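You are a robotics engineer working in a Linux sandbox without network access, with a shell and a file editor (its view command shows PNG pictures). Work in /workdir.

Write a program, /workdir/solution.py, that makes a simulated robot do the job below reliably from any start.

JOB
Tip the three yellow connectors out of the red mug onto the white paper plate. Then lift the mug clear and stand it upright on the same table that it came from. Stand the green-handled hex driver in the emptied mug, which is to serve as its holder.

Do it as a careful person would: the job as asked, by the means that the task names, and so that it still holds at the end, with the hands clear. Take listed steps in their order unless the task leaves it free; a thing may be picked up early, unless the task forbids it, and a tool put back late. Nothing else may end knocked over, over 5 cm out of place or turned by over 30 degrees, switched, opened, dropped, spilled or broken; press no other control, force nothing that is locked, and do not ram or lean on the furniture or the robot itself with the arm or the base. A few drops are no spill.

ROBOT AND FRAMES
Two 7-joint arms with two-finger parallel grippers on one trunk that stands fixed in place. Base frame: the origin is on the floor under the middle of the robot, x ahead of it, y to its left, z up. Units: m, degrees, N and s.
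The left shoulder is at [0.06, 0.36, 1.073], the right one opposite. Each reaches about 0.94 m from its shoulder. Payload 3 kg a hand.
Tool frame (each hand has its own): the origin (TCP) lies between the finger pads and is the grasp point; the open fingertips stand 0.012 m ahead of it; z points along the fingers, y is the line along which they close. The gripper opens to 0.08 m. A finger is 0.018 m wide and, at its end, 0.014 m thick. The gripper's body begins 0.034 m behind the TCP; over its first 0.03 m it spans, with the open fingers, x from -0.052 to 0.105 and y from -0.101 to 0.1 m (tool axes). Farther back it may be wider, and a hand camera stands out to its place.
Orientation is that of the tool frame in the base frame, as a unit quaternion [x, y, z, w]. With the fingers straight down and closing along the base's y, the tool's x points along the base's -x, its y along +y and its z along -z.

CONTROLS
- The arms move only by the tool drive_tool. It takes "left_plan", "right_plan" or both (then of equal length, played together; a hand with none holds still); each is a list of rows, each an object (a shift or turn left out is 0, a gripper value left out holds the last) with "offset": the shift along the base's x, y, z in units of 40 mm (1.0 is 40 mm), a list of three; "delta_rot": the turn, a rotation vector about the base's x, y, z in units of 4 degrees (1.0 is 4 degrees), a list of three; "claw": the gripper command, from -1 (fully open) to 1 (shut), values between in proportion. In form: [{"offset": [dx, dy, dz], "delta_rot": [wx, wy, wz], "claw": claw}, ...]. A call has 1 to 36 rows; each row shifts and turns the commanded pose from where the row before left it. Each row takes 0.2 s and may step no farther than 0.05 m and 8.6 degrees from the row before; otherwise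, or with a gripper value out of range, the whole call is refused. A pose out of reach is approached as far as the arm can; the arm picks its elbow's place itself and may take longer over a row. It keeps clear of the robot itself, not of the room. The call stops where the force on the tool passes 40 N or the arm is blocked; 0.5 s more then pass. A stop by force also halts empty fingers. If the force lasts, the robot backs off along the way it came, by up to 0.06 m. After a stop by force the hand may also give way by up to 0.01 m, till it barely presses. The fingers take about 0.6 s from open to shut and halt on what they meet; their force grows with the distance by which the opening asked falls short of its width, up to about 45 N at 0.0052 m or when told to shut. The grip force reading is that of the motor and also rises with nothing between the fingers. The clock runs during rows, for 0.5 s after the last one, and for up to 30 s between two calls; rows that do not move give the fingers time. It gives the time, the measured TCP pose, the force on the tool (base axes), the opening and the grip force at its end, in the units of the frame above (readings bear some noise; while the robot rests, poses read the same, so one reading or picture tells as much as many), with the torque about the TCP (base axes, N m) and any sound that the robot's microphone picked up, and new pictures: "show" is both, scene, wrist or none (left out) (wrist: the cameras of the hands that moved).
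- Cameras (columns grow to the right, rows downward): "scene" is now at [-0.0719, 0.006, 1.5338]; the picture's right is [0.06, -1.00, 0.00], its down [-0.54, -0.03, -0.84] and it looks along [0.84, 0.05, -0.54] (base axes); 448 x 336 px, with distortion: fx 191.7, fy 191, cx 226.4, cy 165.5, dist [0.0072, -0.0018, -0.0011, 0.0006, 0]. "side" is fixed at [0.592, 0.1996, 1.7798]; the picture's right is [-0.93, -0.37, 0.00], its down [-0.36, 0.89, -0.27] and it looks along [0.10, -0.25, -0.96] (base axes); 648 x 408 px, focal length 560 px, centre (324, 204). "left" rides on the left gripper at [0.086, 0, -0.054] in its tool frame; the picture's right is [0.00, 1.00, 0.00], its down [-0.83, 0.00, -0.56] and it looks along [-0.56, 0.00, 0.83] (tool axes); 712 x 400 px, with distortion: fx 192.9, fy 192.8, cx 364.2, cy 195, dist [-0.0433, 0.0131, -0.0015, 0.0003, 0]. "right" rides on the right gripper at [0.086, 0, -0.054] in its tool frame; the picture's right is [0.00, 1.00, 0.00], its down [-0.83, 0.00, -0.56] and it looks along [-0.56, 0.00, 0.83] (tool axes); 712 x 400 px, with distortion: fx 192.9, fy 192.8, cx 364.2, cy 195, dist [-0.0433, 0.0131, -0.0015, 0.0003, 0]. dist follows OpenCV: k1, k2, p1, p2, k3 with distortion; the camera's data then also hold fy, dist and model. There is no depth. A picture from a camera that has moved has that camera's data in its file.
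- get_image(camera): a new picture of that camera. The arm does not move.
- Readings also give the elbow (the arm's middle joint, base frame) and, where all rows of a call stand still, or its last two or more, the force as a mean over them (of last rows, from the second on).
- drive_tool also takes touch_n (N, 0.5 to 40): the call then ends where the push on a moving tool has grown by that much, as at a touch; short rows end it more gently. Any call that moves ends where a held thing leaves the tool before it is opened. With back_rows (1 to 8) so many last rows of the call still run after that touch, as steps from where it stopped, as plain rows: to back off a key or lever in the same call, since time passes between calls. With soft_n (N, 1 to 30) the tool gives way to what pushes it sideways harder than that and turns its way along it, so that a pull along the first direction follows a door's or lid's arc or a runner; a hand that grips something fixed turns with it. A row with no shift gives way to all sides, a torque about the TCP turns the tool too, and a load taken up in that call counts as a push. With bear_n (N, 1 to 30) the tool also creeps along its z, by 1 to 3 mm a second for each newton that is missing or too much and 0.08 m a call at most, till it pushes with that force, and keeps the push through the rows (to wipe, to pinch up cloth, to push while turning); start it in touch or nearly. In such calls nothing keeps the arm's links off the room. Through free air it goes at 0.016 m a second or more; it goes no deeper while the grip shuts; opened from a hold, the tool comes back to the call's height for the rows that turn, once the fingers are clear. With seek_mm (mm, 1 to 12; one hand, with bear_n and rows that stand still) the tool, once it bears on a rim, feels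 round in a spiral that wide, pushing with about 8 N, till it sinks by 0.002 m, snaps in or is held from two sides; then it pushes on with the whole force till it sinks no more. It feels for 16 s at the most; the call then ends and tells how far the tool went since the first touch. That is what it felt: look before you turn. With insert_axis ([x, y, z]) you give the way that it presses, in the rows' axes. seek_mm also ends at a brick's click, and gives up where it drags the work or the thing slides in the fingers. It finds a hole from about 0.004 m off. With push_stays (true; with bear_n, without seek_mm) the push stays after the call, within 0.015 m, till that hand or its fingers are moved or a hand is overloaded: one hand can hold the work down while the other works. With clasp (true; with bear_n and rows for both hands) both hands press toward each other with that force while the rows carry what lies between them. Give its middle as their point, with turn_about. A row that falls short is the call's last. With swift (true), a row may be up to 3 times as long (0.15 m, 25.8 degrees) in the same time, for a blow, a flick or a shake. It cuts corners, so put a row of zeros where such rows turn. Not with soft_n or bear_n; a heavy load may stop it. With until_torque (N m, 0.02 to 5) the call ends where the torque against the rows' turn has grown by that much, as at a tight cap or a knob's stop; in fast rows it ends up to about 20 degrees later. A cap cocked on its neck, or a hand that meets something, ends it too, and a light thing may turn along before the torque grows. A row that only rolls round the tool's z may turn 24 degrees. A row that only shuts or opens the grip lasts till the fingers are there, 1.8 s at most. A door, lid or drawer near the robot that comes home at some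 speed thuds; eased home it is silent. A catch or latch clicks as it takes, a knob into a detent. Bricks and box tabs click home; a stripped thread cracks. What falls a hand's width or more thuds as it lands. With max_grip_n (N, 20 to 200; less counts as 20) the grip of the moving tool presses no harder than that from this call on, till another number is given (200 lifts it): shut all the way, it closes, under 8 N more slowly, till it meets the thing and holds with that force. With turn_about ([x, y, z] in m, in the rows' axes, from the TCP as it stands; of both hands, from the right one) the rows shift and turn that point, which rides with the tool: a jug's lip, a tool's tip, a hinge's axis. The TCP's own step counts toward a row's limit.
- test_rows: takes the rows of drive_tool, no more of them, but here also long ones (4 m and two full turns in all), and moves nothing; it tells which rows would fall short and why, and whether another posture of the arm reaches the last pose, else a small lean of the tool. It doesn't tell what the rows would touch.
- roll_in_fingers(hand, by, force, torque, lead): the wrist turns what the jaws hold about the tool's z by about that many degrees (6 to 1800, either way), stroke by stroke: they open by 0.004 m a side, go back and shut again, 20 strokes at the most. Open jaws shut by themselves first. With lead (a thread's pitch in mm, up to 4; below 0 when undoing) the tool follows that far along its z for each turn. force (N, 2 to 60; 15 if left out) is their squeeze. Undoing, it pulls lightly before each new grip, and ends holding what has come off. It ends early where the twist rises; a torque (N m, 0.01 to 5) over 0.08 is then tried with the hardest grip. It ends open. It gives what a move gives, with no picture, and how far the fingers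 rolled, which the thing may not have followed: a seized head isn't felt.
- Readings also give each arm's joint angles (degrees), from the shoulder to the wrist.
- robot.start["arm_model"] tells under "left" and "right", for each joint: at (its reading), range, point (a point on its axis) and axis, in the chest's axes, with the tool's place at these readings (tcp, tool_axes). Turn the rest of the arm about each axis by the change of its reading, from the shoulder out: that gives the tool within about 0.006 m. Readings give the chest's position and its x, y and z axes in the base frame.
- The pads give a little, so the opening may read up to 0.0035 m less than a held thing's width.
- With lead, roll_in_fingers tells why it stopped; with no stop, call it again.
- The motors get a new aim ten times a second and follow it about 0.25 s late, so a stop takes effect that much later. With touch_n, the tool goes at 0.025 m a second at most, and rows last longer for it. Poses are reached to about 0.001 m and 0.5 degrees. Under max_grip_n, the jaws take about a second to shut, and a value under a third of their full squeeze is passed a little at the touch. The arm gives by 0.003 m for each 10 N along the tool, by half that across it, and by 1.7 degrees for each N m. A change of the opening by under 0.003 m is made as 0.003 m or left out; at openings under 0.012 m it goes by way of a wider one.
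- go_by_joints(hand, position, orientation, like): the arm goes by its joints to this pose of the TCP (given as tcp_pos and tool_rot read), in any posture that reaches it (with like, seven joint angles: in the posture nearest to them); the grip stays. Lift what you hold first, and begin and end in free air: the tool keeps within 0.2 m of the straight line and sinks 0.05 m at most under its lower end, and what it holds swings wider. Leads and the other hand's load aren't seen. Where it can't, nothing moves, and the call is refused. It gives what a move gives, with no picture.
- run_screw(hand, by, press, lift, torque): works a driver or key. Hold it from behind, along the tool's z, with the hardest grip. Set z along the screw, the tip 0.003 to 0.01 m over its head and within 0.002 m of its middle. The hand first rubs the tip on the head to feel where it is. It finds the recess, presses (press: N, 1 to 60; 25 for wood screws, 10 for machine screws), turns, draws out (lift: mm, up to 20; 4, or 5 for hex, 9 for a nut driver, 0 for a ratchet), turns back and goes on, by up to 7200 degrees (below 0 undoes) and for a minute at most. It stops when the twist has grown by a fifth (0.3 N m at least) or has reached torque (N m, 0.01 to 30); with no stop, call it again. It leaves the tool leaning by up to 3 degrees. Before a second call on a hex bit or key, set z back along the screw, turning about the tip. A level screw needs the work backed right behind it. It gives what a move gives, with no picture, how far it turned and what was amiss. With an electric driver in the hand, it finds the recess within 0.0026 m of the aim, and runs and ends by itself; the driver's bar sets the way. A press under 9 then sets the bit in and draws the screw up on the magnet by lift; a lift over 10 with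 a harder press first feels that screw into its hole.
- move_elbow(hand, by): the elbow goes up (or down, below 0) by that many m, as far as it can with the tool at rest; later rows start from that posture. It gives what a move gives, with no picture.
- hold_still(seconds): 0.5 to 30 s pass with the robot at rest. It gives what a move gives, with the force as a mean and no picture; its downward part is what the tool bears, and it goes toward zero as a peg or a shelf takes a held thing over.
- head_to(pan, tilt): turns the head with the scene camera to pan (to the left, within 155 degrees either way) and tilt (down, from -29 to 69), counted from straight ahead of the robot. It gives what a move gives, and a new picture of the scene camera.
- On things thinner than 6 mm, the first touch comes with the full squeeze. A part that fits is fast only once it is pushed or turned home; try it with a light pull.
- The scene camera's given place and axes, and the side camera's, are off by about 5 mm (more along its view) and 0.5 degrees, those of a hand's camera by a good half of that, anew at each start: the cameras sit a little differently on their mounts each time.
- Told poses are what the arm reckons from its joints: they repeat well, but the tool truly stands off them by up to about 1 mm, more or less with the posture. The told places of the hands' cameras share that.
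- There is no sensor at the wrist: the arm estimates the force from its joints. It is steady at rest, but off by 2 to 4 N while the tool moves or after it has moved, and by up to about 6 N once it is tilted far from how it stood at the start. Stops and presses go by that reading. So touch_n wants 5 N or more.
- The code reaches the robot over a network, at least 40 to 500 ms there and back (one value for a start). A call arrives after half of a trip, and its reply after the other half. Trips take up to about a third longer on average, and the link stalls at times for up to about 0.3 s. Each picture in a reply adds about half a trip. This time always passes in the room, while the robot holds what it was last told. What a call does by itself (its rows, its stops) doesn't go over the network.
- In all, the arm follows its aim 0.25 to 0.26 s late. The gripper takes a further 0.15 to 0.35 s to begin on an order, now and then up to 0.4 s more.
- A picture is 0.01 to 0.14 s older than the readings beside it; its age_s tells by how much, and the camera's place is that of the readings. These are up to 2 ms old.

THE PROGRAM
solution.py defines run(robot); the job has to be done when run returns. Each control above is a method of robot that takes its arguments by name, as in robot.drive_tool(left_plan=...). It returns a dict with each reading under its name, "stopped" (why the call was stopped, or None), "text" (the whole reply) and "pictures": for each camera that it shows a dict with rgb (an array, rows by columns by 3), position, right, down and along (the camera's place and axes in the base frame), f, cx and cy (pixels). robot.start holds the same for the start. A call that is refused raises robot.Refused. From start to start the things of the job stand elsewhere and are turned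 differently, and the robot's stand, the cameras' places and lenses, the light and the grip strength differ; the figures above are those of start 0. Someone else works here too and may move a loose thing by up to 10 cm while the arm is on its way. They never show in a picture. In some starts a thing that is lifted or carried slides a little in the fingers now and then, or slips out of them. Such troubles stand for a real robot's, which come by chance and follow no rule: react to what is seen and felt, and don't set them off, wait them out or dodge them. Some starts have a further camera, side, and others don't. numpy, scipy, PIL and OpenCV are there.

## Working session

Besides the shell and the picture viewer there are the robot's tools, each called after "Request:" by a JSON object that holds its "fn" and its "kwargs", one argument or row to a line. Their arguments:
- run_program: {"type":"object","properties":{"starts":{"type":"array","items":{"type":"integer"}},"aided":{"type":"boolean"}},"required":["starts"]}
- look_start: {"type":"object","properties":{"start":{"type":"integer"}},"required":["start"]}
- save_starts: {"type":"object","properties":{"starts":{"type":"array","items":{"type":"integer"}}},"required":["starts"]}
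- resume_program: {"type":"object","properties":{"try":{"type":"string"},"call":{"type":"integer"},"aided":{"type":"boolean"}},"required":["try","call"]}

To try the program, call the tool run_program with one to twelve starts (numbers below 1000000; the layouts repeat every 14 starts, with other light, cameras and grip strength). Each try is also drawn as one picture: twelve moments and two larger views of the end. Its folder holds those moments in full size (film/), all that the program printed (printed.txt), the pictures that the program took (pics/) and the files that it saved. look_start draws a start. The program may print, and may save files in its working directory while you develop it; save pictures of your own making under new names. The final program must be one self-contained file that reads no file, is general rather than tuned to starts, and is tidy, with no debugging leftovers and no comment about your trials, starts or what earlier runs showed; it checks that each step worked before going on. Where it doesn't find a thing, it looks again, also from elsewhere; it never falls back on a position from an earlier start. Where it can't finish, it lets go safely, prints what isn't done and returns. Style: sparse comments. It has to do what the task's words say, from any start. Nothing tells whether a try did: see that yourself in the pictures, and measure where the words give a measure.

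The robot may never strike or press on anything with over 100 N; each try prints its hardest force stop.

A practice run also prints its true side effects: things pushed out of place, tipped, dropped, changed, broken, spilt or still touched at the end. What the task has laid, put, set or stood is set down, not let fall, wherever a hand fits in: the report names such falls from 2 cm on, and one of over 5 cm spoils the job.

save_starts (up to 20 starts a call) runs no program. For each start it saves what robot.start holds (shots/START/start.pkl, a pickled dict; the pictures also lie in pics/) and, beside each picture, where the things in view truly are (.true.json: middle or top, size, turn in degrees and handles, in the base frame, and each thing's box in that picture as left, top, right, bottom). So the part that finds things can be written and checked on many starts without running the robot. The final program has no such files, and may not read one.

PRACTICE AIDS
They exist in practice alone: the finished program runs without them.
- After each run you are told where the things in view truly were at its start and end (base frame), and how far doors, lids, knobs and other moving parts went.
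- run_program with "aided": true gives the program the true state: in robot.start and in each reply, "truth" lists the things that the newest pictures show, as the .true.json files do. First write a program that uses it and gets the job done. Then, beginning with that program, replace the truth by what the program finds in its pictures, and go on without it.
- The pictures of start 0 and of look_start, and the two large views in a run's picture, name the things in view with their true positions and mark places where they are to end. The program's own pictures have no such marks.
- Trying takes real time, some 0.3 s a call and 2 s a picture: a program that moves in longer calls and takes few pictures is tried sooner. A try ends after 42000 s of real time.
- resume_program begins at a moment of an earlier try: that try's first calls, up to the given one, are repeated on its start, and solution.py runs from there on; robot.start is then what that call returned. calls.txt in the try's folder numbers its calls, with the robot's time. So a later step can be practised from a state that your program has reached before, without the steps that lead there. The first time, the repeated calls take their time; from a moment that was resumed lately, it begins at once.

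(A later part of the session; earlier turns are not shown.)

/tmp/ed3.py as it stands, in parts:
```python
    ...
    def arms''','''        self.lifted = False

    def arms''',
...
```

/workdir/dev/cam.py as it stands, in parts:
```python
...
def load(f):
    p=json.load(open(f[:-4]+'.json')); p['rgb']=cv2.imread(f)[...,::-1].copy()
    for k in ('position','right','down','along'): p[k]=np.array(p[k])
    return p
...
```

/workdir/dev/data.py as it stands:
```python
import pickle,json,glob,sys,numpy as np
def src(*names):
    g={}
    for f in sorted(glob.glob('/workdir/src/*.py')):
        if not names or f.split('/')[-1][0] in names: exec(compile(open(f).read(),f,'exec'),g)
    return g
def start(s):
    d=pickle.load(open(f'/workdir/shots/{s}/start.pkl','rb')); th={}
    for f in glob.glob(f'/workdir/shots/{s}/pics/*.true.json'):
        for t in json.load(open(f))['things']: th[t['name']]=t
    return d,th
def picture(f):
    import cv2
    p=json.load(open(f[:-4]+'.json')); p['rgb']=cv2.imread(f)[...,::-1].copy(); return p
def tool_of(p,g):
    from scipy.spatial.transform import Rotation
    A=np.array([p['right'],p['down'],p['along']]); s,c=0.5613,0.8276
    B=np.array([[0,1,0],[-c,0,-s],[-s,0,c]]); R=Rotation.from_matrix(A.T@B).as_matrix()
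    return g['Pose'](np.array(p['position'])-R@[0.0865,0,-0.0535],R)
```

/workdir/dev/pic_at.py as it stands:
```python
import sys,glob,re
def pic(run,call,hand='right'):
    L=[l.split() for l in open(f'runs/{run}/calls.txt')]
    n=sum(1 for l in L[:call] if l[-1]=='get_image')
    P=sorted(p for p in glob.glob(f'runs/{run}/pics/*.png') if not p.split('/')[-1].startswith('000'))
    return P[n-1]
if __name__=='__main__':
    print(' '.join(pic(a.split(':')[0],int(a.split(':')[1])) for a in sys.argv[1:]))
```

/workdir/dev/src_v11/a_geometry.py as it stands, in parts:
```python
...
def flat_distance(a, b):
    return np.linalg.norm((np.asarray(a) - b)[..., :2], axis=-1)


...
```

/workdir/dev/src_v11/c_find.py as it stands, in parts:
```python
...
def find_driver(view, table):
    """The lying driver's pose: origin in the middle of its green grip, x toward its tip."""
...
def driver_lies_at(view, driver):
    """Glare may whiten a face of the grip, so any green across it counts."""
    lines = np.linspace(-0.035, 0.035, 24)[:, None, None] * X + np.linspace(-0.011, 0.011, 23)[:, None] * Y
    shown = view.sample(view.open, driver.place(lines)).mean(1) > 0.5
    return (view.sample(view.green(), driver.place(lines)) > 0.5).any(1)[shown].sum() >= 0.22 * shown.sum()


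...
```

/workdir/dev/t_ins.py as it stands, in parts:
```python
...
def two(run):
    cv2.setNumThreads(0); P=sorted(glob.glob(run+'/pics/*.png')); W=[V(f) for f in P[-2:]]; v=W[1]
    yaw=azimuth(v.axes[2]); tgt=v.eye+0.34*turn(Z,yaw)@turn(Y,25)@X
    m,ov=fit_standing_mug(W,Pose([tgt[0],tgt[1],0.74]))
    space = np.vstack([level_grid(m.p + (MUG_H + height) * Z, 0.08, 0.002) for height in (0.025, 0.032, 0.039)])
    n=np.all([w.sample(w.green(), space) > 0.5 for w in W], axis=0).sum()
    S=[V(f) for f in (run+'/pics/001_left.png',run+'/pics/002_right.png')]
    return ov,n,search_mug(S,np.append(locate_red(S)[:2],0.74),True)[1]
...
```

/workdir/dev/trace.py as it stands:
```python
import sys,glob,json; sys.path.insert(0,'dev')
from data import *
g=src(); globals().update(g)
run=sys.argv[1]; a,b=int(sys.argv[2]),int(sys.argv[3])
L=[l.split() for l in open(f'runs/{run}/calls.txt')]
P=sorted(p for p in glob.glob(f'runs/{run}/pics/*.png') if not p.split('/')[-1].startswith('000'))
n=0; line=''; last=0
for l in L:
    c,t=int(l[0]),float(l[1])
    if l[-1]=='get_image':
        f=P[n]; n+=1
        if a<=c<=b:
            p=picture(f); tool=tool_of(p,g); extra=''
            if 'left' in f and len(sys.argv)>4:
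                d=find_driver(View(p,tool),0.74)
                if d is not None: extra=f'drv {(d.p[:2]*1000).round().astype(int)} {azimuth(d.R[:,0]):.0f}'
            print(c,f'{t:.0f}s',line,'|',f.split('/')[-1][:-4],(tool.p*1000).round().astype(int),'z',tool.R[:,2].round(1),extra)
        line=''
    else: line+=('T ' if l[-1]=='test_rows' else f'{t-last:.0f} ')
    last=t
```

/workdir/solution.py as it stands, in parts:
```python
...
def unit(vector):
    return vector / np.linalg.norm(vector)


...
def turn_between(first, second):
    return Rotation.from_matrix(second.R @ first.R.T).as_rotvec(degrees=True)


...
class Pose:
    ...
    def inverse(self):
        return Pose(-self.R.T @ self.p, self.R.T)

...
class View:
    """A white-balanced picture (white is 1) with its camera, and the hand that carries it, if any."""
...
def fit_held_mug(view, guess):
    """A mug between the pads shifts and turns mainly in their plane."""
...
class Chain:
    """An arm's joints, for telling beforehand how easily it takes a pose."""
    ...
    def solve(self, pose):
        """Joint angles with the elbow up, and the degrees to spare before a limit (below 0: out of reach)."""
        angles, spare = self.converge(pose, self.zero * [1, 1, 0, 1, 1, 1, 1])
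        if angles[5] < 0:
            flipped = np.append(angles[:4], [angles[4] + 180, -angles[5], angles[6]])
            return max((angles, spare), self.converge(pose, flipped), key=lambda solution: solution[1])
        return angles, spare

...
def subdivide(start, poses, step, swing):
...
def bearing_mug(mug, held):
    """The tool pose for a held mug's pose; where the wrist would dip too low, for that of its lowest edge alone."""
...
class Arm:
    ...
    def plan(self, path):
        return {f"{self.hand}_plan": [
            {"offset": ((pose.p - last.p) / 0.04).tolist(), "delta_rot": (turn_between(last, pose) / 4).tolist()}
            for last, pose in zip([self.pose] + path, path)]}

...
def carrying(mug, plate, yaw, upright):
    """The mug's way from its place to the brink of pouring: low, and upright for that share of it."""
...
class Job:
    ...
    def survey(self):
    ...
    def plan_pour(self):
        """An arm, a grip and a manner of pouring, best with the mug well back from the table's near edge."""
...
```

```bash
cd /workdir && md5sum solution.py && cat > /tmp/t.py <<'E'
import sys; sys.path.insert(0,'dev')
from data import *
from pic_at import pic
g=src(); globals().update(g)
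np.set_printoptions(suppress=True,precision=3,linewidth=200)
def P(p,q): return Pose(p,Rotation.from_quat(q).as_matrix())
d,_=start(10); R_,L_=Chain(d,'right'),Chain(d,'left')
for ch,p in ((R_,P([0.7744,-0.0039,0.8935],[0.807,-0.581,0.083,0.063])),(L_,P([0.7913,0.0481,0.9447],[0.856,0.454,-0.198,0.148])),(L_,P([0.7636,0.0403,0.8687],[0.016,0.996,0.001,-0.087]))):
    inward=unit((ch.points[0]-p.p)*[1,1,0])
    print([(s,ch.solve(p+s*inward)[0][3].round(),round(ch.solve(p+s*inward)[1])) for s in (-0.01,0,0.01,0.02,0.03)])
class R:
    start=d; Refused=Exception
job=Job(R()); arm=job.arms[1]; arm.can_follow=lambda p:True; job.make_way=lambda a:None
def V(n):
    p=picture(f'runs/062_start262/pics/{n}.png'); return View(p,tool_of(p,g))
job.look=lambda:[V('001_left'),V('002_right')]
job.survey(); plan=job.plan_pour(); print(plan[0].hand,plan[1].R[:,2],plan[2:], job.mug.p,job.plate)
_,grip,aim,yaw,up=plan
way=carrying(job.mug,job.plate+aim,yaw,up)
print([R_.solve(m@grip)[0][3].round() for m in way])
held,ov=fit_held_mug(V('026_right'),grip.inverse()); print(ov,turn_between(grip.inverse(),held))
poses=[bearing_mug(m,held) for m in way]; print([R_.solve(p)[0][3].round() for p in poses])
for q in subdivide(poses[3],poses[4:7],0.02,5): print(q.p,q.R[:,2].round(2),R_.solve(q)[0].round(),round(R_.solve(q)[1]))
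E
python /tmp/t.py
```

```text
e4ae3e855148f82d635ebdc33dead1fb  solution.py
[(-0.01, np.float64(30.0), -1), (0, np.float64(33.0), 3), (0.01, np.float64(47.0), 17), (0.02, np.float64(54.0), 24), (0.03, np.float64(60.0), 30)]
[(-0.01, np.float64(30.0), -1), (0, np.float64(30.0), -1), (0.01, np.float64(45.0), 15), (0.02, np.float64(53.0), 23), (0.03, np.float64(59.0), 29)]
[(-0.01, np.float64(30.0), -1), (0, np.float64(33.0), 3), (0.01, np.float64(46.0), 16), (0.02, np.float64(54.0), 24), (0.03, np.float64(61.0), 31)]
right [ 0.839  0.    -0.545] (array([0.01, 0.  , 0.  ]), -125, 0) [0.709 0.069 0.741] [ 0.745 -0.133  0.741]
[np.float64(99.0), np.float64(93.0), np.float64(81.0), np.float64(65.0), np.float64(50.0), np.float64(46.0), np.float64(57.0), np.float64(74.0), np.float64(87.0)]
0.8529101 [-0.038 -8.058 -0.727]
[np.float64(101.0), np.float64(93.0), np.float64(81.0), np.float64(65.0), np.float64(46.0), np.float64(30.0), np.float64(48.0), np.float64(69.0), np.float64(86.0)]
[0.737 0.033 0.889] [ 0.29 -0.35 -0.89] [ 36.  56.   0.  61. -30.  64. -79.] 31
[0.745 0.027 0.89 ] [ 0.24 -0.33 -0.91] [ 34.  58.   0.  57. -26.  67. -79.] 27
[0.752 0.02  0.892] [ 0.19 -0.3  -0.93] [ 33.  60.   0.  52. -22.  70. -79.] 22
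[0.76  0.014 0.893] [ 0.14 -0.28 -0.95] [ 32.  63.   0.  46. -19.  74. -79.] 16
[0.766 0.006 0.893] [ 0.11 -0.24 -0.97] [ 31.  65.   0.  43. -16.  75. -77.] 13
[ 0.773 -0.002  0.894] [ 0.08 -0.2  -0.98] [ 29.  66.   0.  40. -12.  76. -76.] 10
[ 0.779 -0.01   0.894] [ 0.05 -0.15 -0.99] [ 28.  68.   0.  36.  -9.  78. -75.] 6
[ 0.785 -0.018  0.895] [ 0.02 -0.11 -0.99] [ 27.  71.   0.  30.  -6.  80. -73.] 0
[ 0.79  -0.027  0.894] [ 0.01 -0.06 -1.  ] [ 25.  68.   0.  37.  -3.  76. -71.] 7
[ 0.794 -0.035  0.893] [ 0.01 -0.01 -1.  ] [ 24.  66.   0.  41.  -1.  73. -69.] 11
[ 0.799 -0.044  0.892] [ 0.    0.04 -1.  ] [ 23.  63.   0.  45.   2.  70. -67.] 15
[ 0.803 -0.053  0.891] [ 0.01  0.09 -1.  ] [ 21.  62.   0.  48.   5.  68. -66.] 18
```

```bash
cd /workdir && cat > dev/t_lies2.py <<'E'
import sys,glob; sys.path.insert(0,'dev')
from data import *
from multiprocessing import Pool
g=src(); globals().update(g)
def one(run):
    P=sorted(p for p in glob.glob(f'{run}/pics/*_left.png') if not p.split('/')[-1].startswith('000'))
    out=[]; ref=None; lastp=None
    for f in P:
        p=json.load(open(f[:-4]+'.json')); tool=tool_of(p,g); z=tool.p[2]
        if 0.852<z<0.875 and tool.R[2,2]<-0.7:
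            ref=find_driver(View(picture(f),tool,0.04),0.74); lastp=tool.p
        elif ref is not None and z<0.83 and flat_distance(tool.p,lastp)<0.02:
            v=View(picture(f),tool,0.04); d=find_driver(v,0.74)
            out.append((f[5:],round(z,3),bool(driver_lies_at(v,ref)),None if d is None else round(float(flat_distance(d.p,ref.p)),4)))
        else: ref=None
    return out
runs=sum((glob.glob(f'runs/{n}_start*') for n in ('052','054','056','058','059','060','061','062')),[])
with Pool(2) as p: R=sum(p.map(one,runs),[])
print(len(R),'none',sum(r[3] is None for r in R))
D=np.array([r[3] for r in R if r[3] is not None and r[2]]); print(np.percentile(D,[50,90,99]))
for r in R:
    if not r[2] or (r[3] or 0)>0.008: print(r)
E
OMP_NUM_THREADS=1 python dev/t_lies2.py
```

```text
396 none 11
[0.001   0.0033  0.00666]
('052_start218/pics/089_left.png', np.float64(0.819), False, 0.0526)
('052_start213/pics/091_left.png', np.float64(0.783), False, 0.0654)
('052_start219/pics/091_left.png', np.float64(0.783), False, 0.0972)
('054_start225/pics/088_left.png', np.float64(0.784), False, 0.0645)
('054_start228/pics/148_left.png', np.float64(0.818), False, 0.0821)
('056_start239/pics/155_left.png', np.float64(0.783), False, None)
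('056_start246/pics/088_left.png', np.float64(0.819), False, 0.0651)
('056_start247/pics/092_left.png', np.float64(0.819), False, 0.0829)
('056_start243/pics/091_left.png', np.float64(0.783), False, None)
('058_start249/pics/089_left.png', np.float64(0.82), False, 0.0677)
('058_start259/pics/087_left.png', np.float64(0.817), False, 0.0816)
('058_start253/pics/086_left.png', np.float64(0.82), False, 0.0581)
('058_start250/pics/091_left.png', np.float64(0.785), False, None)
('058_start257/pics/087_left.png', np.float64(0.818), False, None)
('059_start253/pics/086_left.png', np.float64(0.822), False, 0.0578)
('060_start10/pics/025_left.png', np.float64(0.785), False, 0.097)
('061_start11/pics/022_left.png', np.float64(0.819), False, 0.0707)
('061_start9/pics/021_left.png', np.float64(0.82), False, 0.089)
('062_start261/pics/090_left.png', np.float64(0.818), False, 0.0541)
('062_start263/pics/116_left.png', np.float64(0.819), False, 0.0557)
('062_start263/pics/543_left.png', np.float64(0.788), True, 0.0138)
('062_start266/pics/090_left.png', np.float64(0.818), True, 0.0615)
('062_start266/pics/093_left.png', np.float64(0.783), True, 0.0605)
```

View /workdir/runs/062_start271/film.png

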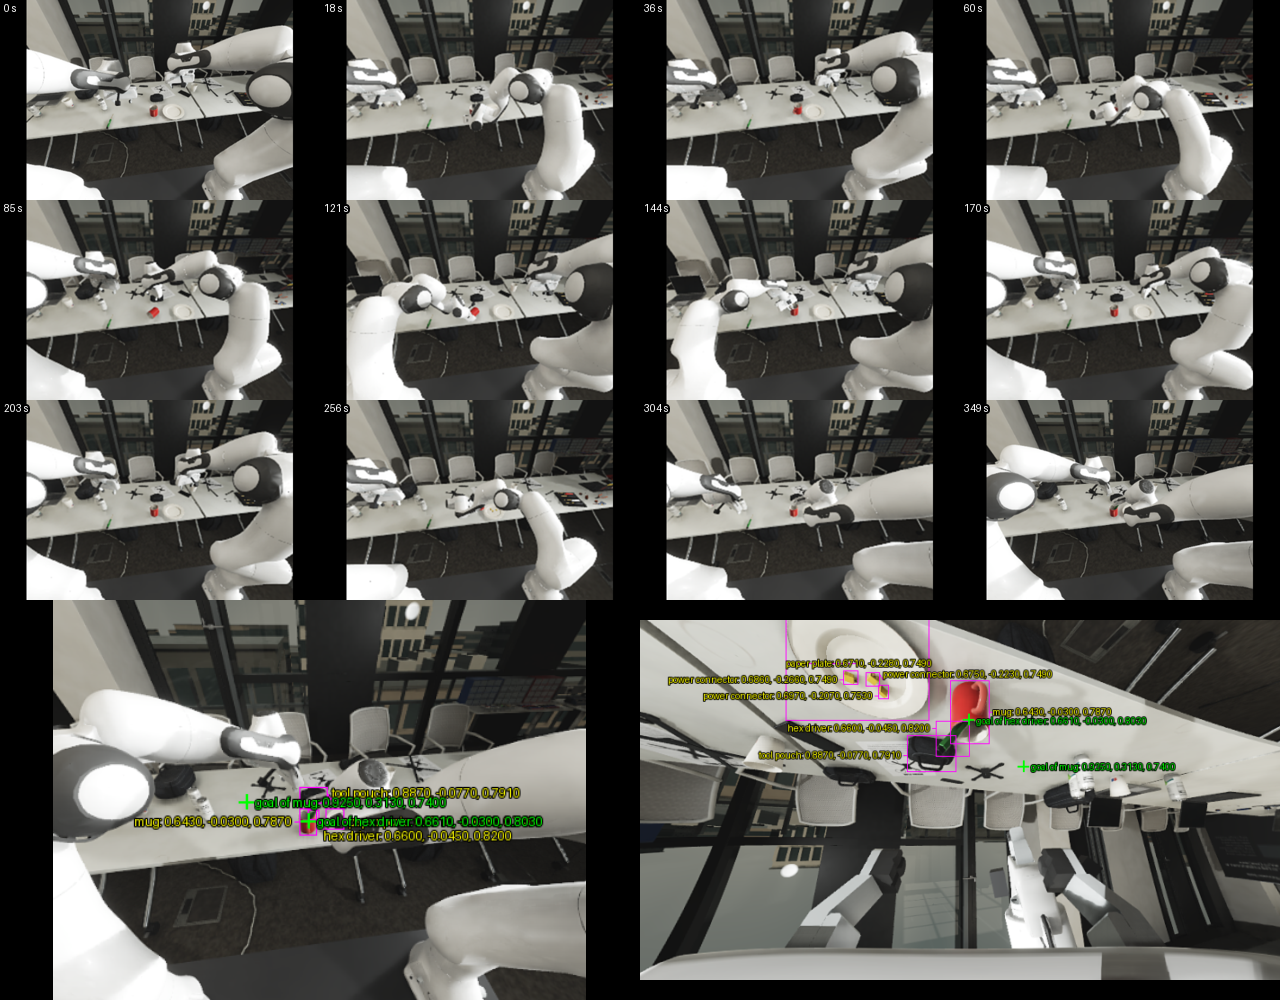

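```bash
cd /workdir && python dev/trace.py 062_start271 0 180 | cut -c1-110 | head -70
```

```text
1 0s  | 001_left [ 500  177 1059] z [ 0.  0. -1.] 
2 1s  | 002_right [ 560 -214 1114] z [-0. -0. -1.] 
7 14s 5 T 1 6  | 009_right [533 -31 847] z [ 0.8 -0.  -0.5] 
10 17s 1 2  | 012_right [551 -32 832] z [ 0.8  0.  -0.5] 
12 18s 2  | 014_right [569 -32 824] z [ 0.8  0.  -0.5] 
14 21s 2  | 017_right [593 -32 808] z [ 0.8  0.  -0.5] 
16 22s 1  | 019_right [593 -31 809] z [ 0.8  0.  -0.5] 
19 25s 2 2  | 023_right [593 -31 839] z [ 0.8  0.  -0.6] 
22 30s 4 1  | 027_right [647 -41 841] z [ 0.6 -0.6 -0.5] 
27 40s 2 4 2 2  | 033_left [ 622  300 1069] z [ 0.  0. -1.] 
28 41s  | 034_right [ 621 -300 1069] z [ 0.  0. -1.] 
33 50s 3 T 1 4  | 041_right [593   9 850] z [ 0.6 -0.6 -0.5] 
36 53s 1 2  | 044_right [605  -5 835] z [ 0.6 -0.6 -0.5] 
38 55s 2  | 046_right [617 -15 826] z [ 0.6 -0.6 -0.5] 
40 57s 2  | 049_right [635 -32 809] z [ 0.6 -0.6 -0.5] 
42 58s 1  | 051_right [636 -32 809] z [ 0.6 -0.6 -0.5] 
45 62s 2 2  | 055_right [635 -32 838] z [ 0.6 -0.6 -0.5] 
47 65s 3  | 058_right [691 -57 864] z [ 0.2 -0.6 -0.7] 
50 68s 2 1  | 061_right [ 720 -103  889] z [-0.  -0.3 -1. ] 
54 76s 3 2 2  | 066_left [ 622  300 1069] z [ 0. -0. -1.] 
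55 76s  | 067_right [ 620 -300 1069] z [ 0. -0. -1.] 
57 85s 9  | 070_right [638 -22 984] z [ 0. -0. -1.] 
59 90s 4  | 072_right [639 -37 984] z [-0.  0. -1.] 
66 113s 14 T T T 1 7  | 081_left [593  40 842] z [ 0.7 -0.2 -0.7] 
69 117s 1 2  | 084_left [612  37 829] z [ 0.7 -0.2 -0.7] 
71 118s 2  | 086_left [625  32 815] z [ 0.7 -0.2 -0.7] 
73 121s 2  | 089_left [647  24 796] z [ 0.7 -0.2 -0.7] 
75 122s 1  | 091_left [647  23 795] z [ 0.7 -0.2 -0.7] 
78 126s 2 2  | 094_left [648  23 824] z [ 0.7 -0.2 -0.7] 
80 127s 1  | 096_left [648  22 839] z [ 0.7 -0.2 -0.7] 
82 130s 2  | 099_left [621  12 853] z [ 0.6  0.1 -0.8] 
84 133s 3  | 101_left [608 -18 873] z [-0.   0.3 -0.9] 
86 136s 3  | 104_left [612 -24 884] z [-0.4 -0.  -0.9] 
88 139s 2  | 106_left [620  -9 879] z [-0.5 -0.3 -0.8] 
90 140s 2  | 108_left [622  -1 871] z [-0.6 -0.5 -0.7] 
92 142s 1  | 110_left [638  -5 861] z [-0.6 -0.5 -0.7] 
102 161s 2 2 1 2 1 2 5 2 2  | 123_left [ 621  300 1068] z [ 0. -0. -1.] 
103 162s  | 124_right [ 620 -300 1069] z [ 0. -0. -1.] 
105 165s 4  | 126_right [ 654 -329  951] z [ 0.  0. -1.] 
107 170s 4  | 129_right [ 654 -330  951] z [-0. -0. -1.] 
114 188s 2 4 7 1 1 3  | 137_right [ 654 -331  951] z [ 0. -0. -1.] 
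116 193s 4  | 139_right [ 654 -331  952] z [ 0. -0. -1.] 
119 196s 2 2  | 143_left [ 621  300 1069] z [ 0. -0. -1.] 
120 197s  | 144_right [ 620 -300 1069] z [ 0.  0. -1.] 
122 200s 3  | 146_right [715 -92 944] z [-0.  0. -1.] 
128 213s 3 2 T 1 6  | 153_right [533 -36 849] z [ 0.8 -0.  -0.5] 
131 216s 1 2  | 157_right [552 -36 833] z [ 0.8 -0.  -0.5] 
133 218s 2  | 159_right [569 -36 824] z [ 0.8 -0.  -0.5] 
135 220s 2  | 161_right [593 -36 809] z [ 0.8 -0.  -0.5] 
137 221s 1  | 163_right [594 -35 809] z [ 0.8 -0.  -0.5] 
140 225s 2 2  | 166_right [594 -36 838] z [ 0.8 -0.  -0.6] 
142 228s 4  | 169_right [649 -43 840] z [ 0.6 -0.6 -0.5] 
144 233s 4  | 171_right [ 731 -121  889] z [-0.  -0.2 -1. ] 
146 236s 3  | 173_right [ 716 -180  875] z [ 0.3  0.4 -0.9] 
148 239s 2  | 175_right [ 708 -190  876] z [ 0.3  0.5 -0.8] 
150 242s 3  | 178_right [ 698 -203  874] z [ 0.4  0.6 -0.7] 
152 245s 3  | 180_right [ 691 -217  870] z [ 0.4  0.7 -0.6] 
154 247s 1  | 182_right [ 692 -217  885] z [ 0.4  0.7 -0.6] 
156 250s 3  | 184_right [ 735 -155  903] z [ 0.   0.2 -1. ] 
158 254s 4  | 186_right [707 -78 888] z [ 0.1 -0.6 -0.8] 
160 256s 2  | 189_right [676 -49 856] z [ 0.4 -0.8 -0.4] 
162 260s 4  | 191_right [594 -31 845] z [ 0.9 -0.  -0.4] 
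172 280s 2 3 2 2 1 2 6 2 2  | 202_left [ 621  301 1070] z [ 0.  0. -1.] 
173 280s  | 203_right [ 621 -301 1068] z [ 0. -0. -1.] 
175 284s 3  | 205_right [714 -87 944] z [ 0.  0. -1.] 
178 289s 3 2  | 209_right [ 669 -228  951] z [-0.  0. -1.] 
179 290s  | 210_left [ 621  301 1070] z [ 0.  0. -1.] 
180 290s  | 211_right [ 669 -228  951] z [-0.  0. -1.] 
```

```bash
cd /workdir && md5sum solution.py && wc -l src/*.py && cat src/d_*.py
```

```text
e4ae3e855148f82d635ebdc33dead1fb  solution.py
  111 src/a_geometry.py
   98 src/b_view.py
  332 src/c_find.py
  154 src/d_arm.py
   92 src/e_poses.py
  634 src/f_job.py
 1421 total


class Setback(Exception):
    """A step has not worked, so things have to be looked at anew."""


class Chain:
    """An arm's joints, for telling beforehand how easily it takes a pose."""

    def __init__(self, start, hand):
        model = start["arm_model"][hand]
        chest = Pose(start["chest position"], np.array(start["chest axes"]).T)
        self.zero, self.limits = np.array(model["at"]), np.array(model["range"])
        self.points, self.axes = chest.place(model["point"]), np.array(model["axis"]) @ chest.R.T
        self.tool = chest @ Pose(model["tcp"], np.array(model["tool_axes"]).T)

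    def forward(self, angles):
        link, points, axes = Pose(np.zeros(3)), [], []
        turns = Rotation.from_rotvec(self.axes * (angles - self.zero)[:, None], degrees=True).as_matrix()
        for point, axis, rotation in zip(self.points, self.axes, turns):
            points.append(link.place(point))
            axes.append(link.R @ axis)
            link = link @ Pose(point - rotation @ point, rotation)
        return link @ self.tool, np.array(points), np.array(axes)

    def solve(self, pose):
        """Joint angles with the elbow up, and the degrees to spare before a limit (below 0: out of reach)."""
        angles, spare = self.converge(pose, self.zero * [1, 1, 0, 1, 1, 1, 1])
        if angles[5] < 0:
            flipped = np.append(angles[:4], [angles[4] + 180, -angles[5], angles[6]])
            return max((angles, spare), self.converge(pose, flipped), key=lambda solution: solution[1])
        return angles, spare

    def converge(self, pose, angles):
        free = [0, 1, 3, 4, 5]
        for _ in range(20):
            tool, points, axes = self.forward(angles)
            error = np.append(pose.p - tool.p, 0.3 * (pose.R[:, 2] - tool.R[:, 2]))
            if np.linalg.norm(error) < 0.001:
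                break
            slopes = np.hstack([np.cross(axes, tool.p - points), 0.3 * np.cross(axes, tool.R[:, 2])])[free]
            step = np.degrees(np.linalg.solve(slopes @ slopes.T + 2e-4 * np.eye(5), slopes @ error))
            angles[free] += step * min(1, 25 / np.abs(step).max())
            angles[3] = max(angles[3], STRAIGHT_ELBOW)
        roll = azimuth(tool.R.T @ pose.R[:, 0]) * np.sign(axes[6] @ tool.R[:, 2])
        angles[4], angles[6] = wrap(angles[4]), wrap(angles[6] + roll, self.limits[6].mean())
        spare = min((angles - self.limits[:, 0]).min(), (self.limits[:, 1] - angles).min(), angles[3] - STRAIGHT_ELBOW)
        return angles, spare if np.linalg.norm(error) < 0.001 else -1.0

    def reaches(self, poses, spare):
        return all(self.solve(pose)[1] > spare for pose in poses)


def subdivide(start, poses, step, swing):
    path = []
    for last, pose in zip([start] + poses, poses):
        rotation = turn_between(last, pose)
        count = int(max(np.linalg.norm(pose.p - last.p) / step, np.linalg.norm(rotation) / swing) + 0.999) or 1
        path += [Pose(last.p + share * (pose.p - last.p), turn(rotation, share) @ last.R)
                 for share in np.arange(1, count + 1) / count]
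    return path


def bearing_mug(mug, held):
    """The tool pose for a held mug's pose; where the wrist would dip too low, for that of its lowest edge alone."""
    tool = mug @ held.inverse()
    if tool.tilt() < LEVEL_TOOL:
        tool = Pose(tool.p, turn(unit(np.cross(Z, tool.R[:, 2])), LEVEL_TOOL - tool.tilt()) @ tool.R)
    edge = MUG_BODY[(tool @ held).place(MUG_BODY)[:, 2].argmin()]
    return tool + (mug.place(edge) - (tool @ held).place(edge))


class Arm:
    def __init__(self, robot, hand):
        self.robot, self.hand = robot, hand
        self.side = 1 if hand == "left" else -1
        self.chain = Chain(robot.start, hand)
        self.load = self.held = self.pinch = self.width = self.view = None
        self.floor, self.wary = 0.0, False
        self.read(robot.start)
        self.mount = mount_error(View(robot.start["pictures"][hand], self.pose, self.opening))

    def read(self, reply):
        self.pose = Pose(reply[f"{self.hand}_tcp_pos"], Rotation.from_quat(reply[f"{self.hand}_tool_rot"]).as_matrix())
        self.opening = reply[f"{self.hand}_gripper_width"]
        self.angles = np.array(reply[f"{self.hand}_joint angles"])

    def look(self):
        picture = self.robot.get_image(camera=self.hand)["pictures"][self.hand]
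        self.view = View(picture, self.pose, self.opening, self.mount)
        return self.view

    def plan(self, path):
        return {f"{self.hand}_plan": [
            {"offset": ((pose.p - last.p) / 0.04).tolist(), "delta_rot": (turn_between(last, pose) / 4).tolist()}
            for last, pose in zip([self.pose] + path, path)]}

    def can_follow(self, poses):
        try:
            return "would fall short" not in self.robot.test_rows(**self.plan(poses))["text"]
        except self.robot.Refused:
            return False

    def move(self, poses, step=0.04, swing=8.0, touch=None):
        """Go through the poses; with touch (N), stop at a touch and tell whether there was one."""
        if min(pose.lowest(HOUSING) for pose in poses) < min(self.floor, self.pose.lowest(HOUSING) - 0.001):
            raise Setback(f"the {self.hand} hand would meet the table")
        options = {"touch_n": touch or 20} if touch or self.wary else {}
        while poses:
            path = subdivide(self.pose, poses, step, min(swing, 3) if self.wary else swing)
            path, poses = path[:36], path[36:]
            reply = self.robot.drive_tool(**self.plan(path), **options)
            self.read(reply)
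            stop = reply["stopped"] or ""
            if self.load is not None and (self.opening < (self.width - SHUT) / 3 or "left the tool" in stop):
                self.load = self.held = None
                self.grip(0)
                raise Setback("it slipped out of the fingers")
            if stop and touch:
                return True
            if stop or np.linalg.norm(self.pose.p - path[-1].p) > 0.008:
                self.wary = True
                raise Setback(f"the {self.hand} arm fell short: {stop}")
        return False

    def carry(self, poses, **options):
        """As move, for poses of the held thing."""
        return self.move([bearing_mug(pose, self.held) if self.load is MUG_POINTS else pose @ self.held.inverse()
                          for pose in poses], **options)

    def shift(self, places, **options):
        """As move, for places of the TCP, without turning."""
        return self.move([Pose(place, self.pose.R) for place in places], **options)

    def grip(self, opening):
        claw = 1 - 2 * opening / OPEN
        self.read(self.robot.drive_tool(**{f"{self.hand}_plan": [{"claw": claw}]}))

    def hold(self, load, held):
        self.load, self.held, self.pinch, self.width = load, held, held.inverse().p, self.opening

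    def raised(self, pose, level):
        """The pose, lifted if need be till the hand and its load are above a level."""
        points = HAND if self.load is None else np.vstack([HAND, self.held.place(self.load)])
        return pose + max(level - pose.lowest(points), 0) * Z

    def route(self, goal, level):
        """Up to a level, across while the wrist turns the way that its joints allow, and down."""
        first, last = self.raised(self.pose, level), self.raised(goal, level)
        change = self.chain.solve(last)[0] - self.angles
        count = int(np.abs(change).max() / 35) + 1
        between = [Pose(first.p + share * (last.p - first.p), self.chain.forward(self.angles + share * change)[0].R)
                   for share in np.arange(1, count) / count]
        return [first] + [self.raised(pose, level) for pose in between] + [last, goal]
```

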